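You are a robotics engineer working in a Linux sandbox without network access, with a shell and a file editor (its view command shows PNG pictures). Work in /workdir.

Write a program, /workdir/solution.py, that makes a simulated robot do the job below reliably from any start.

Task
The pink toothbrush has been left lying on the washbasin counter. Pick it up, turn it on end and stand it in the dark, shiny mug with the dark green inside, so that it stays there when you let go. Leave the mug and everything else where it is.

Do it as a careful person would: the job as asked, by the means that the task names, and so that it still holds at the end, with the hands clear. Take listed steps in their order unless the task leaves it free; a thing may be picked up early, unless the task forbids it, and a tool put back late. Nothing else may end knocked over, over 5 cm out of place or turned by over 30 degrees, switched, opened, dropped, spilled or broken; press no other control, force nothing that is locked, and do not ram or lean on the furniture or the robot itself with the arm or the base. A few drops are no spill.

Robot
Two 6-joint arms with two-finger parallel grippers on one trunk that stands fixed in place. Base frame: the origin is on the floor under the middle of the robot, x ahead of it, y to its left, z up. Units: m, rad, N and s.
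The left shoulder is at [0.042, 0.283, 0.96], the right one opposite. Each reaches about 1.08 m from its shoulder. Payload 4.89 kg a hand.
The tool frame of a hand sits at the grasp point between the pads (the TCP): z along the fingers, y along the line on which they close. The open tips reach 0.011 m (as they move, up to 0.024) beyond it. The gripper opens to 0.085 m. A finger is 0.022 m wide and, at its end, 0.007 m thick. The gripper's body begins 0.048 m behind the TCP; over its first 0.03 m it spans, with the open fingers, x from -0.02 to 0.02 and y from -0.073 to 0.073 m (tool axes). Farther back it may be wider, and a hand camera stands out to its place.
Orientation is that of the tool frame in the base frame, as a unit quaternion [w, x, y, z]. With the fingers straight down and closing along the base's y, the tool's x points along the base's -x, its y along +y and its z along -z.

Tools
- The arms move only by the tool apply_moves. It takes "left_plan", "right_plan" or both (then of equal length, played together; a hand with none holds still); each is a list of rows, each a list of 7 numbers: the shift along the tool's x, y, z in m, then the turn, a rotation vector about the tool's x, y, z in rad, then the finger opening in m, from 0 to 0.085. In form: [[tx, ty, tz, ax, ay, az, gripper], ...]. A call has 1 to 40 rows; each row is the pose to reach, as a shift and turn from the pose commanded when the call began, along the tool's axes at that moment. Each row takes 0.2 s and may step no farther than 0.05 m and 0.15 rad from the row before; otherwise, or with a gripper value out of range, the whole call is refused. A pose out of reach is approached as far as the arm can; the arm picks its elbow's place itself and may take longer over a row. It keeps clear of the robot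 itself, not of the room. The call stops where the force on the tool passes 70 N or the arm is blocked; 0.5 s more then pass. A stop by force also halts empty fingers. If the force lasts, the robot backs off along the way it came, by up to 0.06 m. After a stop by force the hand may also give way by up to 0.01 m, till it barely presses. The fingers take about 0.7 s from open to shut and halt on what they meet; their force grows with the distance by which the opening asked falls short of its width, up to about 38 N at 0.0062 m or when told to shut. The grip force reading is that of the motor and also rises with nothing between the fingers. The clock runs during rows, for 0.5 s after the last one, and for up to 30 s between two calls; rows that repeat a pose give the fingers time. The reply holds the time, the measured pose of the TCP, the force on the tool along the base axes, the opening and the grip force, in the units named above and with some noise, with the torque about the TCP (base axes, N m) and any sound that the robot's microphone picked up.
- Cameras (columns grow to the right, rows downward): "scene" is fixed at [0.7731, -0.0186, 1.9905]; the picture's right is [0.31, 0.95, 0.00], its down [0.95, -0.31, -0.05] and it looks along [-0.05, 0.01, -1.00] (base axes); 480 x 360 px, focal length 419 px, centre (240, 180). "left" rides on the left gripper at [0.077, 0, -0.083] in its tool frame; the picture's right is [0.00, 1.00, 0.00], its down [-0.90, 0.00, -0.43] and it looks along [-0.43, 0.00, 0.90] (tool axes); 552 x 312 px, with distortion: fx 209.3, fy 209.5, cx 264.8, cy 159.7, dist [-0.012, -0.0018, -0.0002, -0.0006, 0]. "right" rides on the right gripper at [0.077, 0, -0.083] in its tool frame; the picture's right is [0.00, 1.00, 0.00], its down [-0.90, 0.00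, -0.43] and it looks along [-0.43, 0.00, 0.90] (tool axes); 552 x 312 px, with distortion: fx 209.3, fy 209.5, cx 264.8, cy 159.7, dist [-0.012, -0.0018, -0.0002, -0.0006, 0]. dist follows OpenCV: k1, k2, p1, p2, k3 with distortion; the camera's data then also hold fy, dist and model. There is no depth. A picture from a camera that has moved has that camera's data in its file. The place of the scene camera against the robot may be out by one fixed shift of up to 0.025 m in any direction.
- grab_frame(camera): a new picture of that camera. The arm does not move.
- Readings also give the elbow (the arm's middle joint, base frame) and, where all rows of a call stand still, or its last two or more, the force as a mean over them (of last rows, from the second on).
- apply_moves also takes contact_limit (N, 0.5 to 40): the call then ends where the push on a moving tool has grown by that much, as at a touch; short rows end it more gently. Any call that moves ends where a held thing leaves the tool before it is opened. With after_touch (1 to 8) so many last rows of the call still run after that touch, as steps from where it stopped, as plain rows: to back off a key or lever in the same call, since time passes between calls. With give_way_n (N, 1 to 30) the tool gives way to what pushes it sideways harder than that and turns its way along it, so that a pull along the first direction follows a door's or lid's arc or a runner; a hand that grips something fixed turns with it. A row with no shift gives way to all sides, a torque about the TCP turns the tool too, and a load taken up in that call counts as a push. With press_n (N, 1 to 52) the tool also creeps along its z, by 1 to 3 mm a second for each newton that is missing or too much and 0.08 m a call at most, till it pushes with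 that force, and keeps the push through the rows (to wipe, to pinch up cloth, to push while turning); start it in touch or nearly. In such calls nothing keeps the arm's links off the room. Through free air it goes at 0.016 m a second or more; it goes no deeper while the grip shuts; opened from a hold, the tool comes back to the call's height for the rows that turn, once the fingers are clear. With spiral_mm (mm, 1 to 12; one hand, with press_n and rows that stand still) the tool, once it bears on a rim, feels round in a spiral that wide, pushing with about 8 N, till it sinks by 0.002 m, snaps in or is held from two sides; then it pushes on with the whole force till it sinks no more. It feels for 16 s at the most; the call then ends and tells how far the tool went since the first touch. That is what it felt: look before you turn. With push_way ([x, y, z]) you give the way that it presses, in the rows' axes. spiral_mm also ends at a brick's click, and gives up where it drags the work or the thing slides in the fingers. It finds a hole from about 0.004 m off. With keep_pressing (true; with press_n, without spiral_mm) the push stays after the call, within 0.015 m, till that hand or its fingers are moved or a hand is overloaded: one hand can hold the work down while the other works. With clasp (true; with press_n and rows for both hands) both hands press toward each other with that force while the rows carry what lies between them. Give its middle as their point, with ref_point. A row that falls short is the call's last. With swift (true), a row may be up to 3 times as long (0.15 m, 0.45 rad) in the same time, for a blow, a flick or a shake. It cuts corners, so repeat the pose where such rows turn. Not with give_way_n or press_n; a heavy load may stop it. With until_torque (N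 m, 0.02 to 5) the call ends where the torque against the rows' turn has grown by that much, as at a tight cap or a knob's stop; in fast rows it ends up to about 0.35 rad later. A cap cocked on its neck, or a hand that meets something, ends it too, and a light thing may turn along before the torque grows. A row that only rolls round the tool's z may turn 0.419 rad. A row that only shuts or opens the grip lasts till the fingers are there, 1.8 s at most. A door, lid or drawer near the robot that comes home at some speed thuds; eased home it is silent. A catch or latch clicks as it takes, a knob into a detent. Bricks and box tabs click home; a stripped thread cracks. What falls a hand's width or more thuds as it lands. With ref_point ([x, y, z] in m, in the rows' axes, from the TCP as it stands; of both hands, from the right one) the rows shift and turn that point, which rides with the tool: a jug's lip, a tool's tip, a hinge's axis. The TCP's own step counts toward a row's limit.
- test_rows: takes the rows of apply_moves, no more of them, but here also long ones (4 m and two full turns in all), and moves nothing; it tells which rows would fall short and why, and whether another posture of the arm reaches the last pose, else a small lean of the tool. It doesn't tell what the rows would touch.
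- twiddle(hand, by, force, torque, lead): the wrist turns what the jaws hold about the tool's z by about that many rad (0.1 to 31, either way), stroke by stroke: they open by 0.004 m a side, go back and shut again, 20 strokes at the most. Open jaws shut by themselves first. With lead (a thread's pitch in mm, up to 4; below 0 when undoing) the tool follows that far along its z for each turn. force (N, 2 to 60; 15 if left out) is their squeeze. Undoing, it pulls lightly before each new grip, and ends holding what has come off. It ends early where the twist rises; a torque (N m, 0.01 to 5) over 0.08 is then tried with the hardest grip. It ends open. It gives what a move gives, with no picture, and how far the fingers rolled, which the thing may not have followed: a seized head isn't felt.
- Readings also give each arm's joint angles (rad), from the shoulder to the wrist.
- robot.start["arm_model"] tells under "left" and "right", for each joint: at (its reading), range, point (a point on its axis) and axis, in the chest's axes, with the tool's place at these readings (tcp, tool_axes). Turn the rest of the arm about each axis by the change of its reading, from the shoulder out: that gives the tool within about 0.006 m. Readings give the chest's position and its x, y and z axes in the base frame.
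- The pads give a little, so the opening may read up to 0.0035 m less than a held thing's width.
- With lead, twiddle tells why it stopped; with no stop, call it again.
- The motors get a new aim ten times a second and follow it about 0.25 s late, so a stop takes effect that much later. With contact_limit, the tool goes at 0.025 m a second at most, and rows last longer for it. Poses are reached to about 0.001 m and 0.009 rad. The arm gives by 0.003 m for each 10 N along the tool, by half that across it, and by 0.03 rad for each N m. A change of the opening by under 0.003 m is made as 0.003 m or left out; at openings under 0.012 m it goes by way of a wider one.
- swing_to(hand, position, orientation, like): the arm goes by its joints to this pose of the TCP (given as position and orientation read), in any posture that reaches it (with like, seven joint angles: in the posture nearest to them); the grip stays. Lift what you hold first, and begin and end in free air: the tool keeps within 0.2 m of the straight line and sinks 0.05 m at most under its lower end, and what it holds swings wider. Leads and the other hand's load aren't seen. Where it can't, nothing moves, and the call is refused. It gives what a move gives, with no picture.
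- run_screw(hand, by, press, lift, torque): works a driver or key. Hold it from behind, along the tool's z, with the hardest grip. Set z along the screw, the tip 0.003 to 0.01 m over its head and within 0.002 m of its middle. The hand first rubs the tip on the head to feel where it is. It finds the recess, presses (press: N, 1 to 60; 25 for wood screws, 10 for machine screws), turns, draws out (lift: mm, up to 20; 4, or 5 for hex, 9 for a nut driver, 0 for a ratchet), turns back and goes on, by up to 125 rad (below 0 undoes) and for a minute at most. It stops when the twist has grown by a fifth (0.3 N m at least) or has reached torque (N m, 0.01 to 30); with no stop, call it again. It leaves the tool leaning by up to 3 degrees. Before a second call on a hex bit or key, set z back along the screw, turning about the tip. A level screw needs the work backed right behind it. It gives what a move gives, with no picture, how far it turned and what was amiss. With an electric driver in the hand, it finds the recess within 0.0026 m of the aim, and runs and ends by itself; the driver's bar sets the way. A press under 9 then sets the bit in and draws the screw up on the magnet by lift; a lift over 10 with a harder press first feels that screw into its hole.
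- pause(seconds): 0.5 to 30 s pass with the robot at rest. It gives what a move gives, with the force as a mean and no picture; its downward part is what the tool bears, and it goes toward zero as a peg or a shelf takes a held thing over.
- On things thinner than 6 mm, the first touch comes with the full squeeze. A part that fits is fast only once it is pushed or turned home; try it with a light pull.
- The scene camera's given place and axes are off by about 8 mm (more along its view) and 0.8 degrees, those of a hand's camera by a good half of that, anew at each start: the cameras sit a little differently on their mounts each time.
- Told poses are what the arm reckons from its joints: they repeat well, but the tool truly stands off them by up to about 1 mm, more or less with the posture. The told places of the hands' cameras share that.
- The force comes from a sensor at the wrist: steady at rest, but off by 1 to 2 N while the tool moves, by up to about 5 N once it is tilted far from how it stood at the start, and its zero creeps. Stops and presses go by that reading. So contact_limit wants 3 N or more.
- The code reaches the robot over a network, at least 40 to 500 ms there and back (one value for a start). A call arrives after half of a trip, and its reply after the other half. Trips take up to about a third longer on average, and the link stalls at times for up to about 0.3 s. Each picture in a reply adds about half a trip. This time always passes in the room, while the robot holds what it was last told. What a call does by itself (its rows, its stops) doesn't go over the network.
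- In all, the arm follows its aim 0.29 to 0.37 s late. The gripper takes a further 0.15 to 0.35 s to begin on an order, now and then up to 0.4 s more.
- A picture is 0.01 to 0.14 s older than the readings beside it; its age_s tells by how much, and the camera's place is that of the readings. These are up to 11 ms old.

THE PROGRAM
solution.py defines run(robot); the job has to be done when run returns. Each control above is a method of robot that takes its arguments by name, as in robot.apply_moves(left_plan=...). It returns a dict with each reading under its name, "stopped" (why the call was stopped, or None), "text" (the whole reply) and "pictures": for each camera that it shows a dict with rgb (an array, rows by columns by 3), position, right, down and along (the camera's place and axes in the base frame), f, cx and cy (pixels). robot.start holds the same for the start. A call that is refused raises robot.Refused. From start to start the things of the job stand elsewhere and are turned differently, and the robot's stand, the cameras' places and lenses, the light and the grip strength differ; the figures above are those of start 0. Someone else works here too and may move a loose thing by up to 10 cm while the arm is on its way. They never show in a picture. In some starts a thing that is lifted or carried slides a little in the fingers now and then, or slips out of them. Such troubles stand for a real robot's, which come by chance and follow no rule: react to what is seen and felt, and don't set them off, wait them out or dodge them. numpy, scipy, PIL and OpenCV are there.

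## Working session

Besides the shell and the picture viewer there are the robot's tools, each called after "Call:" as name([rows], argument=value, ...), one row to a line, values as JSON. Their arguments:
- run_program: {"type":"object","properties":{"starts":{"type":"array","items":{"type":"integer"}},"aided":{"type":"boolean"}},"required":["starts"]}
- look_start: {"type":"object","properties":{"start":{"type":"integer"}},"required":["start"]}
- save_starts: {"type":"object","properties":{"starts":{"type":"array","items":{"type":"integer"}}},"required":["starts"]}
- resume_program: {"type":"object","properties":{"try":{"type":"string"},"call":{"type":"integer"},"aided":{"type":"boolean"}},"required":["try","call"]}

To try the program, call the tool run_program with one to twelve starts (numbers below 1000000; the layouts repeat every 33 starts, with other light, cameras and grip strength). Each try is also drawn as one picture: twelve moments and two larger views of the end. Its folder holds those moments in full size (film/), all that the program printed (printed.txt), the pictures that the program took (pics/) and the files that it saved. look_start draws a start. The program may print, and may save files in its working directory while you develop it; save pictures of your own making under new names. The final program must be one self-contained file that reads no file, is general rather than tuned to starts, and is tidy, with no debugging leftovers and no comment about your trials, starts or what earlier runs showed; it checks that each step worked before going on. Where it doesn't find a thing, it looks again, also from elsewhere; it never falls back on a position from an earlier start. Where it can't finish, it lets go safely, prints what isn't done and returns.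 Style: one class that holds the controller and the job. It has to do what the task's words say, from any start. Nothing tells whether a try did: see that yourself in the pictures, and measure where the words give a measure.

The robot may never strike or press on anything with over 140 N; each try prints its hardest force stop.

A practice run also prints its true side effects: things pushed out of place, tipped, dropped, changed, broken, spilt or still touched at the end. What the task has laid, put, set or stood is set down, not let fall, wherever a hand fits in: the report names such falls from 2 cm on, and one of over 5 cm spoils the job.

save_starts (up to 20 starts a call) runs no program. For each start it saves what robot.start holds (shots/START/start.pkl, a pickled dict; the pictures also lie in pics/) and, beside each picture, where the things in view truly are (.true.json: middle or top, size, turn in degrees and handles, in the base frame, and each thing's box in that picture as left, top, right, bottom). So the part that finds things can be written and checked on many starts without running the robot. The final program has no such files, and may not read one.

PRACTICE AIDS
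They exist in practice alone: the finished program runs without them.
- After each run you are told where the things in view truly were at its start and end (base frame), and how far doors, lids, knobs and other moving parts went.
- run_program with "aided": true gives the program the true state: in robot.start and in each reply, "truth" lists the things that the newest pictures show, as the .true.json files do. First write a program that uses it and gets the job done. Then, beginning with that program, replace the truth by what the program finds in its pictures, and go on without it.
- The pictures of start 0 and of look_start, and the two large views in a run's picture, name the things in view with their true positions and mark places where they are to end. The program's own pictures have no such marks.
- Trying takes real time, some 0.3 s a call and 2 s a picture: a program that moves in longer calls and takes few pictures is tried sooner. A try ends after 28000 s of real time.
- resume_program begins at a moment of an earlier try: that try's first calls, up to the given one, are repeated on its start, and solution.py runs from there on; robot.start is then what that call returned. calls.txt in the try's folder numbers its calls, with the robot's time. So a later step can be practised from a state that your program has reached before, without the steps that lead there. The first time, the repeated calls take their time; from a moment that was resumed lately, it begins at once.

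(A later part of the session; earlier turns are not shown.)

```bash
cd /workdir; cat > solution.py <<'E'
"""Stands the pink toothbrush, handle down, in the mug on the washbasin counter."""
import itertools
from collections import namedtuple

import cv2
import numpy as np
from scipy.optimize import minimize
from scipy.spatial import cKDTree
from scipy.spatial.transform import Rotation

UP = np.array([0.0, 0.0, 1.0])
HANDS = ("left", "right")

# The washstand's measures in its own frame: the origin is on the floor under the middle of the
# basin, x points to the mirror, y along the counter to the side wall. Its place is found by sight.
COUNTER_TOP = 0.837
COUNTER_X = (-0.215, 0.185)
COUNTER_Y = (-0.415, 0.395)
BASIN_RADII = np.array([0.175, 0.232])
BASIN_LIP = 0.012
BOWL_MIDDLE = np.array([-0.027, 0.0])
BOWL_RADII = np.array([0.125, 0.205])
BOWL_DEPTH = 0.125
KEEP_OUT = np.array([                               # lower and upper corners
    [[0.200, -2.00, 0], [0.500, 1.00, 3.00]],       # mirror wall
    [[-1.50, 0.415, 0], [0.500, 1.00, 3.00]],       # side wall
    [[0.180, -0.42, 0], [0.300, 0.42, 1.02]],       # back ledge with the vials
    [[-0.215, 0.39, 0], [0.200, 0.42, 0.90]],       # side ledge
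    [[0.015, -0.03, 0.885], [0.19, 0.035, 0.975]],  # tap
    [[0.100, -0.03, 0], [0.190, 0.125, 0.89]],      # tap's foot and soap
    [[0.085, -0.40, 0], [0.175, -0.24, 0.885]],     # dish
    [[-0.035, 0.23, 0], [0.030, 0.29, 0.96]],       # clear jar
    [[-0.020, 0.28, 0], [0.190, 0.40, 1.00]],       # bottles
    [[0.105, 0.17, 0], [0.190, 0.40, 1.01]],        # bottle and tray
    [[0.060, -0.95, 0], [0.250, -0.59, 1.13]],      # cleaners on the cistern
    [[-0.050, -0.95, 0], [0.250, -0.47, 0.88]],     # cistern and raised toilet lid
])

BRUSH_LENGTH = 0.184
PINK_LENGTH = 0.154
BRUSH_PROFILE = ([0, 0.055, 0.11, 0.154], [0.004, 0.007, 0.006, 0.0025])  # half width along the handle
BRUSH_AXIS_HEIGHT = 0.005
BRUSH_BALANCE = 0.08      # from the handle's end
NECK_GRIP = 0.128         # leaves the fingers above the rim when the brush stands in the mug
MUG_RADIUS = 0.047
MUG_BORE = 0.0455
MUG_HEIGHT = 0.100
MUG_FLOOR = 0.005
LEAN = np.radians(15)     # of the standing brush, toward the hand

FINGER_REACH = 0.024      # of the nearly shut finger tips beyond the TCP
FINGER_HALF_WIDTH = 0.011
WIDE, AJAR, SHUT = 0.085, 0.034, 0.0
CAMERA_IN_TOOL = np.array([0.077, 0, -0.083])
CAMERA_PITCH = np.arctan2(0.43, 0.90)
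WRIST_TO_TCP = 0.242
STAND_OFF = 0.07
PATH_MARGIN = 0.025

BRUSH_SEEN, MUG_SEEN, WASHSTAND_SEEN = 0.45, 0.3, 0.45   # least match scores
ROUNDS = 8

Arm = namedtuple("Arm", "used at limits points axes tool")
Brush = namedtuple("Brush", "foot axis")                 # the handle's end and the way to the head
Grip = namedtuple("Grip", "station pitch roll skew camera_side")


class Setback(Exception):
    """A step did not work out; the job is taken up again from what is then seen."""


# ---------------------------------------------------------------- geometry

def unit(vector):
    return np.asarray(vector, float) / np.linalg.norm(vector)


def reject(vector, axis):
    return vector - (vector @ axis) * axis


def turn(vector):
    return Rotation.from_rotvec(vector).as_matrix()


def turn_between(start, end):
    return Rotation.from_matrix(start[:3, :3].T @ end[:3, :3]).as_rotvec()


def angle_about(axis, start, end):
    start, end = reject(start, axis), reject(end, axis)
    return np.arctan2(np.cross(start, end) @ axis, start @ end)


def heading(yaw):
    return np.stack([np.cos(yaw), np.sin(yaw), np.zeros_like(yaw)], -1)


def make_pose(position, rotation):
    pose = np.eye(4)
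    pose[:3, :3], pose[:3, 3] = rotation, position
    return pose


def level_pose(x, y, yaw):
    return make_pose([x, y, 0], turn(yaw * UP))


def axes_from(z, x):
    x = unit(reject(x, z))
    return np.column_stack([x, np.cross(z, x), z])


def shifted(pose, shift):
    return make_pose(pose[:3, 3] + shift, pose[:3, :3])


def backed_off(pose, distance):
    return shifted(pose, -distance * pose[:3, 2])


def apply(pose, points):
    return np.asarray(points) @ pose[:3, :3].T + pose[:3, 3]


def carried(pose, brush):
    return Brush(apply(pose, brush.foot), pose[:3, :3] @ brush.axis)


def brush_point(brush, station):
    return brush.foot + np.multiply.outer(station, brush.axis)


def level_grid(xs, ys, height):
    x, y = np.meshgrid(xs, ys, indexing="ij")
    return np.stack([x, y, np.full_like(x, height)], -1)


def bowl_radius(spots):
    """Below 1 for washstand-frame points over the bowl."""
    return np.linalg.norm((spots[..., :2] - BOWL_MIDDLE) / BOWL_RADII, axis=-1)


def basin_radius(spots):
    """Below 1 for washstand-frame points over the basin, lip included."""
    return np.linalg.norm(spots[..., :2] / BASIN_RADII, axis=-1)


def support_height(spots):
    """Height of the counter or of the bowl under washstand-frame points."""
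    return COUNTER_TOP - BOWL_DEPTH * (1 - np.minimum(bowl_radius(spots), 1) ** 2.5)


def basin_surface():
    spots = level_grid(np.arange(-0.18, 0.18, 0.006), np.arange(-0.24, 0.24, 0.006), 0).reshape(-1, 3)
    spots = spots[basin_radius(spots) < 0.98]
    spots[:, 2] = support_height(spots) + BASIN_LIP * np.minimum(bowl_radius(spots), 1) ** 4
    return cKDTree(spots)


def box_distance(boxes, points):
    beyond = np.maximum(boxes[:, None, 0] - points, points - boxes[:, None, 1])
    return np.linalg.norm(np.maximum(beyond, 0), axis=-1).min(0)


# ---------------------------------------------------------------- the arms

def read_arm(model, chest):
    used = [i for i, axis in enumerate(model["axis"]) if np.any(axis)]
    axes = np.array([chest[:3, :3] @ unit(model["axis"][i]) for i in used])
    tool = make_pose(model["tcp"], Rotation.from_matrix(np.transpose(model["tool_axes"])).as_matrix())
    return Arm(used, np.array(model["at"])[used], np.array(model["range"])[used],
               apply(chest, np.array(model["point"])[used]), axes, chest @ tool)


def forward(arm, joints):
    """The tool's pose, and a point and the direction of each joint's axis."""
    motion, points, axes = np.eye(4), [], []
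    for rotation, point, axis in zip(turn(arm.axes * (joints - arm.at)[:, None]), arm.points, arm.axes):
        points.append(apply(motion, point))
        axes.append(motion[:3, :3] @ axis)
        motion = motion @ make_pose(point - rotation @ point, rotation)
    return motion @ arm.tool, np.array(points), np.array(axes)


def inverse(arm, pose):
    """Joint angles for a tool pose with the elbow up and the wrist unflipped, or None."""
    base, shoulder, elbow, wrist = arm.points[:4]
    normal, tool_x, tool_z = arm.axes[1], arm.tool[:3, 0], arm.tool[:3, 2]
    centre_at_rest, centre = backed_off(arm.tool, WRIST_TO_TCP)[:3, 3], backed_off(pose, WRIST_TO_TCP)[:3, 3]
    offset, spoke = (centre_at_rest - base) @ normal, reject(centre - base, arm.axes[0])
    if np.linalg.norm(spoke) < abs(offset) + 0.03:
        return None
    outward = unit(reject(reject(centre_at_rest - base, arm.axes[0]), normal))
    swing = angle_about(arm.axes[0], offset * normal + np.sqrt(spoke @ spoke - offset ** 2) * outward, spoke)
    unswing = turn(-swing * arm.axes[0])
    centre, x, z = base + unswing @ (centre - base), unswing @ pose[:3, 0], unswing @ pose[:3, 2]
    if abs(z @ normal) > 0.9:
        return None
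    pitch = angle_about(normal, tool_z, z)
    pitched = turn(pitch * normal)
    span = reject(centre + pitched @ (wrist - centre_at_rest) - shoulder, normal)
    upper, fore = reject(elbow - shoulder, normal), reject(wrist - elbow, normal)
    a, b, c = np.linalg.norm([upper, fore, span], axis=1)
    if not abs(a - b) < c < a + b:
        return None
    raised = np.sign(angle_about(normal, upper + fore, upper)) * np.arccos((a * a + c * c - b * b) / (2 * a * c))
    new_upper = turn(raised * normal) @ span * a / c
    lift, reach = angle_about(normal, upper, new_upper), angle_about(normal, fore, span - new_upper)
    sway = angle_about(arm.axes[4], tool_z, pitched.T @ z)
    roll = angle_about(arm.axes[5], tool_x, turn(-sway * arm.axes[4]) @ pitched.T @ x)
    in_plane = np.array([lift, reach - lift, pitch - reach]) * np.sign(arm.axes[1:4] @ normal)
    middle = arm.limits.mean(1)
    joints = (arm.at + [swing, *in_plane, sway, roll] - middle + np.pi) % (2 * np.pi) + middle - np.pi
    return joints if joint_slack(arm, joints) > 0.11 else None


def joint_slack(arm, joints):
    return np.minimum(joints - arm.limits[:, 0], arm.limits[:, 1] - joints).min()


def hand_spheres(opening):
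    """Rows of x, y, z, radius in the tool frame; the first eight are the fingers' pads."""
    half = opening / 2
    pads = [[x, side * (half + 0.004), z, 0.006] for side in (-1, 1) for x in (-0.006, 0.006) for z in (0.018, 0.004)]
    links = [[0, side * y, z, radius] for side in (-1, 1)
             for y, z, radius in ((half + 0.006, -0.012, 0.013), (half + 0.012, -0.032, 0.016),
                                  (0.034 + half / 2, -0.06, 0.019))]
    body = [[0, 0, -0.085, 0.04], [0, 0, -0.125, 0.043], [0, 0, -0.17, 0.045], [0, 0, -0.21, 0.05],
            [*(CAMERA_IN_TOOL + [0.004, 0, -0.009]), 0.03]]
    return np.array(pads + links + body)


def arm_spheres(arm, joints, in_tool):
    """Rows of x, y, z, radius: those that ride on the tool, then the links."""
    pose, points, axes = forward(arm, joints)
    centre = backed_off(pose, WRIST_TO_TCP)[:3, 3]
    elbow = points[1] + reject(points[2] - points[1], axes[1])
    links = [(points[1], elbow, 0.065, 7), (points[2], points[3], 0.055, 7),
             (points[3], points[4], 0.06, 3), (points[4], centre, 0.06, 2)]
    return np.vstack([np.column_stack([apply(pose, in_tool[:, :3]), in_tool[:, 3]])]
                     + [np.linspace([*a, radius], [*b, radius], count) for a, b, radius, count in links])


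def grasp_pose(brush, grip):
    """Tool pose with the finger tips just under the brush; pitch leans the hand over the head."""
    axis = turn(grip.skew * UP) @ brush.axis
    down = turn(grip.roll * axis) @ unit(reject(-UP, axis))
    z = np.cos(grip.pitch) * down - np.sin(grip.pitch) * axis
    to_handle = unit(reject(-axis, z))
    lowest = FINGER_REACH * z - FINGER_HALF_WIDTH * np.clip(grip.pitch / 0.25, -1, 1) * to_handle
    position = brush_point(brush, grip.station) + (BRUSH_AXIS_HEIGHT - 0.001) * down - lowest
    return make_pose(position, axes_from(z, grip.camera_side * to_handle))


def centred(brush, station):
    """A brush in the tool frame, as the closing fingers line it up."""
    axis = unit(brush.axis * [1, 0, 1])
    return Brush(brush_point(brush, station) * [1, 0, 1] - station * axis, axis)


def holding_pose(held, brush, facing):
    """Tool pose that brings the held brush to a given place, the fingers pointing as near to facing as may be."""
    rotation = axes_from(brush.axis, facing) @ axes_from(held.axis, UP).T
    return make_pose(brush.foot - rotation @ held.foot, rotation)


# ---------------------------------------------------------------- cameras

def camera_axes(pic):
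    return np.array([pic["right"], pic["down"], pic["along"]], float)


def project(pic, points):
    """Pixels of base-frame points; far outside the picture for points behind the camera."""
    k1, k2, p1, p2, k3 = pic.get("dist", np.zeros(5))
    local = (np.asarray(points) - pic["position"]) @ camera_axes(pic).T
    depth = np.maximum(local[..., 2], 1e-3)
    x, y = local[..., 0] / depth, local[..., 1] / depth
    r2 = np.minimum(x * x + y * y, 3.0)
    scale = 1 + r2 * (k1 + r2 * (k2 + r2 * k3))
    u = pic["cx"] + pic["f"] * (x * scale + 2 * p1 * x * y + p2 * (r2 + 2 * x * x))
    v = pic["cy"] + pic.get("fy", pic["f"]) * (y * scale + p1 * (r2 + 2 * y * y) + 2 * p2 * x * y)
    return np.where(local[..., 2:] > 0.01, np.stack([u, v], -1), -1e4)


def sample(pic, image, points):
    """Values of an image at base-frame points, NaN outside the picture."""
    pixels = np.clip(project(pic, points), -1e4, 1e4).astype(np.float32)
    values = cv2.remap(np.asarray(image, np.float32), pixels.reshape(-1, pixels.shape[-2], 2), None,
                       cv2.INTER_LINEAR, borderMode=cv2.BORDER_CONSTANT, borderValue=(np.nan,) * 4)
    return values.reshape(pixels.shape[:-1] + image.shape[2:])


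def mean_seen(values):
    return np.nan_to_num(values).mean()


def triangulate(sightings):
    """The point nearest to the rays, each given by a camera's place and a point on the ray."""
    across = [np.eye(3) - np.outer(unit(point - eye), unit(point - eye)) for eye, point in sightings]
    return np.linalg.solve(sum(across), sum(m @ eye for m, (eye, _) in zip(across, sightings)))


def climb(score, steps):
    """(score, parameters) at the peak near zero of a vectorised score, by ever finer grids."""
    best, steps = np.zeros(len(steps)), np.array(steps, float)
    lattice = np.array(list(itertools.product(range(-2, 3), repeat=len(steps))))
    for _ in range(6):
        trials = best + lattice * steps
        scores = score(trials)
        best, steps = trials[scores.argmax()], steps * 0.55
    return scores.max(), best


# ---------------------------------------------------------------- finding the washstand

def washstand_cue(pic):
    """Per pixel: how bright it is, and how much bluer than the picture's bright parts."""
    rgb = cv2.GaussianBlur(pic["rgb"].astype(np.float32), (0, 0), 0.8)
    grey = rgb.mean(2)
    bright = np.clip(grey / max(np.percentile(grey, 92), 1), 0, 1)
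    blue = (rgb[..., 2] - rgb[..., 0]) / (grey + 20)
    blue = np.clip((blue - np.percentile(blue[bright >= 0.7 * bright.max()], 25)) / 0.2, 0, 1)
    return np.dstack([bright, blue * np.clip(2 * bright - 0.6, 0, 1)])


def spot_washstand(pic):
    """Rough (x, y, yaw) of the washstand: a blue oval in a bright slab whose front faces the robot."""
    step = 0.0125
    grid = level_grid(np.arange(-0.6, 1.9, step), np.arange(-1.6, 1.6, step), COUNTER_TOP)
    cue = sample(pic, washstand_cue(pic), grid)
    bright, blue = np.nan_to_num(cue[..., 0] - 0.55), np.nan_to_num(cue[..., 1] - 0.4)
    span = np.arange(-40, 41) * step
    found = []
    for yaw in np.radians(np.arange(-180, 180, 5)):
        local = level_grid(span, span, 0) @ turn(yaw * UP)
        x, y = local[..., 0], local[..., 1]
        beside = (y > COUNTER_Y[0]) & (y < COUNTER_Y[1])
        slab = beside & (x > COUNTER_X[0]) & (x < COUNTER_X[1])
        floor = beside & (x <= COUNTER_X[0]) & (x > COUNTER_X[0] - 0.12)
        basin = basin_radius(local) < 1
        score = (cv2.filter2D(blue, -1, basin / basin.sum() - (slab & ~basin) / (slab & ~basin).sum())
                 + 0.5 * cv2.filter2D(bright, -1, slab / slab.sum() - floor / floor.sum()))
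        score[(grid @ heading(yaw) < -COUNTER_X[0]) | (np.hypot(grid[..., 0], grid[..., 1]) > 1.3)] = -1
        x, y, _ = grid[np.unravel_index(score.argmax(), score.shape)]
        found.append((score.max(), x, y, yaw))
    return max(found)[1:]


def fit_washstand(pic, guess):
    """(score, (x, y, yaw)), refined on the basin's outline and the counter's two free edges."""
    cue = washstand_cue(pic)
    ring = heading(np.linspace(0, 2 * np.pi, 90, endpoint=False))
    front = level_grid([COUNTER_X[0]], np.linspace(*COUNTER_Y, 45), 0)[0]
    end = level_grid(np.linspace(*COUNTER_X, 25), [COUNTER_Y[0]], 0)[:, 0]
    outline = np.vstack([ring * [*BASIN_RADII, 0], front, end]) + COUNTER_TOP * UP
    inward = np.vstack([-ring, np.tile([1, 0, 0], (len(front), 1)), np.tile([0, 1, 0], (len(end), 1))])

    def misfit(place, reach):
        offsets = np.linspace(0.2, 1, 5)[:, None, None] * reach * inward
        pose = level_pose(*place)
        step = sample(pic, cue, apply(pose, outline + offsets)) - sample(pic, cue, apply(pose, outline - offsets))
        return -mean_seen(step[:, :len(ring), 1]) - mean_seen(step[:, len(ring):, 0])

    place = np.array(guess, float)
    for reach in (0.05, 0.015):
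        simplex = place + np.vstack([np.zeros(3), np.diag([0.5, 0.5, 1.5]) * reach])
        result = minimize(misfit, place, args=(reach,), method="Nelder-Mead",
                          options={"initial_simplex": simplex, "xatol": 3e-4, "fatol": 1e-3})
        place = result.x
    return -result.fun, place


def tints(pic, stand):
    """Per pixel: log red/green, log blue/green and brightness, all relative to the bare counter."""
    rgb = cv2.GaussianBlur(pic["rgb"].astype(np.float32), (0, 0), 0.6)
    spots = level_grid(np.linspace(*COUNTER_X, 30), np.linspace(*COUNTER_Y, 60), COUNTER_TOP)
    bare = sample(pic, rgb, apply(stand, spots))[basin_radius(spots) > 1.05]
    bare = bare[np.nan_to_num(bare).mean(1) > 0.4 * np.percentile(rgb, 90)]
    if len(bare) < 10:
        bare = rgb.reshape(-1, 3)
    white = np.median(bare[bare.mean(1) >= np.median(bare.mean(1))], axis=0)
    logs = np.log(rgb / np.maximum(white, 1) + 0.06)
    return logs[..., 0] - logs[..., 1], logs[..., 2] - logs[..., 1], np.exp(logs.mean(2))


# ---------------------------------------------------------------- finding the mug

def spot_mug(pic, stand):
    """(score, middle of the rim) of the best dark green opening of the mug's size over the counter."""
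    red, blue, light = tints(pic, stand)
    green = np.minimum.reduce([-red, 0.25 + 2 * (blue - red), 0.12 - 3 * blue])
    green = np.clip(green / 0.3, 0, 1) * np.clip((0.65 - light) / 0.2, 0, 1)
    cue = green + 0.3 * np.clip((0.55 - light) / 0.2, 0, 1) * (cv2.dilate(green, np.ones((15, 15))) > 0.5)
    step = 0.003
    grid = apply(stand, level_grid(np.arange(COUNTER_X[0] - 0.1, COUNTER_X[1] + 0.06, step),
                                   np.arange(COUNTER_Y[0] - 0.06, COUNTER_Y[1] + 0.1, step),
                                   COUNTER_TOP + MUG_HEIGHT))
    span = np.arange(-21, 22) * step
    radius = np.hypot(*np.meshgrid(span, span))
    inside, around = radius < MUG_BORE, (radius > MUG_RADIUS) & (radius < MUG_RADIUS + 0.015)
    score = cv2.filter2D(np.nan_to_num(sample(pic, cue, grid)), -1, inside / inside.sum() - around / around.sum())
    start = grid[np.unravel_index(score.argmax(), score.shape)]
    ring = heading(np.linspace(0, 2 * np.pi, 72, endpoint=False))
    offsets = np.linspace(0.0005, 0.006, 5)[:, None, None]

    def rim_contrast(shifts):
        middles = (start + np.pad(shifts, ((0, 0), (0, 1))))[:, None, None]
        contrast = (sample(pic, cue, middles + (MUG_BORE - offsets) * ring)
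                    - sample(pic, cue, middles + (MUG_BORE + offsets) * ring))
        return np.nan_to_num(contrast).mean((1, 2))

    sharpness, shift = climb(rim_contrast, [0.004, 0.004])
    return min(score.max(), sharpness), start + [*shift, 0]


# ---------------------------------------------------------------- finding the brush

def brush_cue(pic, stand):
    """Per pixel: how pink it is, like the handle, and how blue, like the bristles."""
    red, blue, light = tints(pic, stand)
    pink = np.minimum.reduce([red + blue, 2.5 * red, 2.5 * blue + 0.15])
    return np.dstack([np.maximum(pink, -0.02), blue - red]) * np.clip((light - 0.13) / 0.1, 0, 1)[..., None]


def ridge(pic, cue, feet, axes, stations):
    """How far the cue stands out from both sides, -1 to 1, at stations along supposed brushes."""
    middle = feet[:, None] + stations[:, None] * axes[:, None]
    across = np.cross(axes[:, None], middle - pic["position"])
    across /= np.linalg.norm(across, axis=-1, keepdims=True)
    pixel = np.linalg.norm(middle - pic["position"], axis=-1, keepdims=True) / pic["f"]
    half = np.interp(stations, *BRUSH_PROFILE, left=0.004, right=0.005)[:, None]

    def lanes(offsets):
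        return np.mean([sample(pic, cue, middle + offset * across) for offset in offsets], 0)

    core = lanes([k * half for k in (-0.8, -0.4, 0, 0.4, 0.8)])
    sides = [lanes([side * (half + 0.001 + k * pixel) for k in (1.5, 3)]) for side in (-1, 1)]
    return np.nan_to_num(np.tanh((core - np.maximum(*sides)) / 0.1))


def handle_match(pic, cue, feet, axes, first=-0.015, last=BRUSH_LENGTH):
    """Scores of supposed brushes between two stations: pink along the handle and nowhere beyond it."""
    stations = np.arange(first, last, 0.002)
    pink = ridge(pic, cue, feet, axes, stations)[..., 0]
    handle = (stations > 0) & (stations < PINK_LENGTH)
    return (pink[:, handle].sum(1) - np.maximum(pink[:, ~handle], 0).sum(1)) / handle.sum()


def bristle_match(pic, cue, brush):
    stations = np.arange(PINK_LENGTH + 0.004, BRUSH_LENGTH, 0.002)
    return ridge(pic, cue, brush.foot[None], brush.axis[None], stations)[..., 1].mean()


def fit_brush(pic, cue, brush):
    """(score, brush) near a guess; its slope stays, its distance follows from its apparent length."""
    middle = brush_point(brush, PINK_LENGTH / 2)
    sight = middle - pic["position"]

    def moved(change):
        axes = turn(np.outer(change[:, 2], UP)) @ brush.axis
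        middles = middle + change[:, :3] * [1, 1, 0] + np.outer(change[:, 3], sight)
        return middles - axes * PINK_LENGTH / 2, axes

    score, change = climb(lambda trials: handle_match(pic, cue, *moved(trials)), [0.003, 0.003, 0.03, 0.025])
    feet, axes = moved(change[None])
    return score, Brush(feet[0], axes[0])


def spot_brush(pic, stand):
    """(score, lead over the same brush end for end, brush) of the best match on the counter or in the bowl."""
    cue = brush_cue(pic, stand)
    step = 0.003
    spots = level_grid(np.arange(COUNTER_X[0] - 0.13, COUNTER_X[1] + 0.11, step),
                       np.arange(COUNTER_Y[0] - 0.13, COUNTER_Y[1] + 0.11, step), 0)
    spots[..., 2] = support_height(spots) + BRUSH_AXIS_HEIGHT
    on_counter = ((spots[..., :2] > [COUNTER_X[0] - 0.02, COUNTER_Y[0] - 0.02])
                  & (spots[..., :2] < [COUNTER_X[1], COUNTER_Y[1]])).all(-1)
    pink = np.tanh(np.nan_to_num(sample(pic, cue[..., 0], apply(stand, spots))) / 0.1)
    span = np.arange(-30, 31) * step
    found = []
    for yaw in np.radians(np.arange(0, 180, 4)):
        local = level_grid(span, span, 0) @ turn(yaw * UP)
        lanes = [(abs(local[..., 0]) < PINK_LENGTH / 2) & (abs(local[..., 1] - off) < 0.005)
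                 for off in (0, -0.016, 0.016)]
        core, one_side, other_side = (cv2.filter2D(pink, -1, lane / lane.sum()) for lane in lanes)
        score = np.where(on_counter, core - np.maximum(one_side, other_side), -1)
        found.append((score.max(), yaw, spots[np.unravel_index(score.argmax(), score.shape)]))
    _, yaw, middle = max(found, key=lambda item: item[0])
    fits = []
    for axis in (heading(yaw), -heading(yaw)):
        score, brush = fit_brush(pic, cue, carried(stand, Brush(middle - axis * PINK_LENGTH / 2, axis)))
        fits.append((score + 0.25 * bristle_match(pic, cue, brush), brush))
    (worse, _), (score, brush) = sorted(fits, key=lambda item: item[0])
    return score, score - worse, brush
E
cat > dev/t6.py <<'E'
import sys,time; sys.path.insert(0,'/workdir'); sys.path.insert(0,'/workdir/dev')
from solution import *
import pickle
np.set_printoptions(precision=3,suppress=True,linewidth=200)
rng=np.random.default_rng(0)
for i in (0,11):
  s=pickle.load(open(f'/workdir/shots/{i}/start.pkl','rb'))
  chest=make_pose(s['chest position'],np.transpose(s['chest axes']))
  for h in HANDS:
    arm=read_arm(s['arm_model'][h],chest); bad=0; worst=0; t=time.time()
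    for k in range(500):
        q=rng.uniform([-1.2,-0.3,0.3,0.3,0.6,-2.9],[1.2,1.2,2.0,4,2.5,2.9])
        T=forward(arm,q)[0]; q2=inverse(arm,T)
        if q2 is None or abs(q2-q).max()>0.03: bad+=1
        else: worst=max(worst,np.linalg.norm(forward(arm,q2)[0][:3,3]-T[:3,3]))
    print(i,h,bad,worst,(time.time()-t)/500)
E
python3 dev/t6.py
```

```text
0 left 17 0.00016453972587585197 0.00041220951080322266
0 right 27 0.00016763380032360411 0.00039023065567016604
11 left 17 6.0932769357665444e-05 0.00038934946060180663
11 right 21 0.00020530006115829227 0.000400597095489502
```

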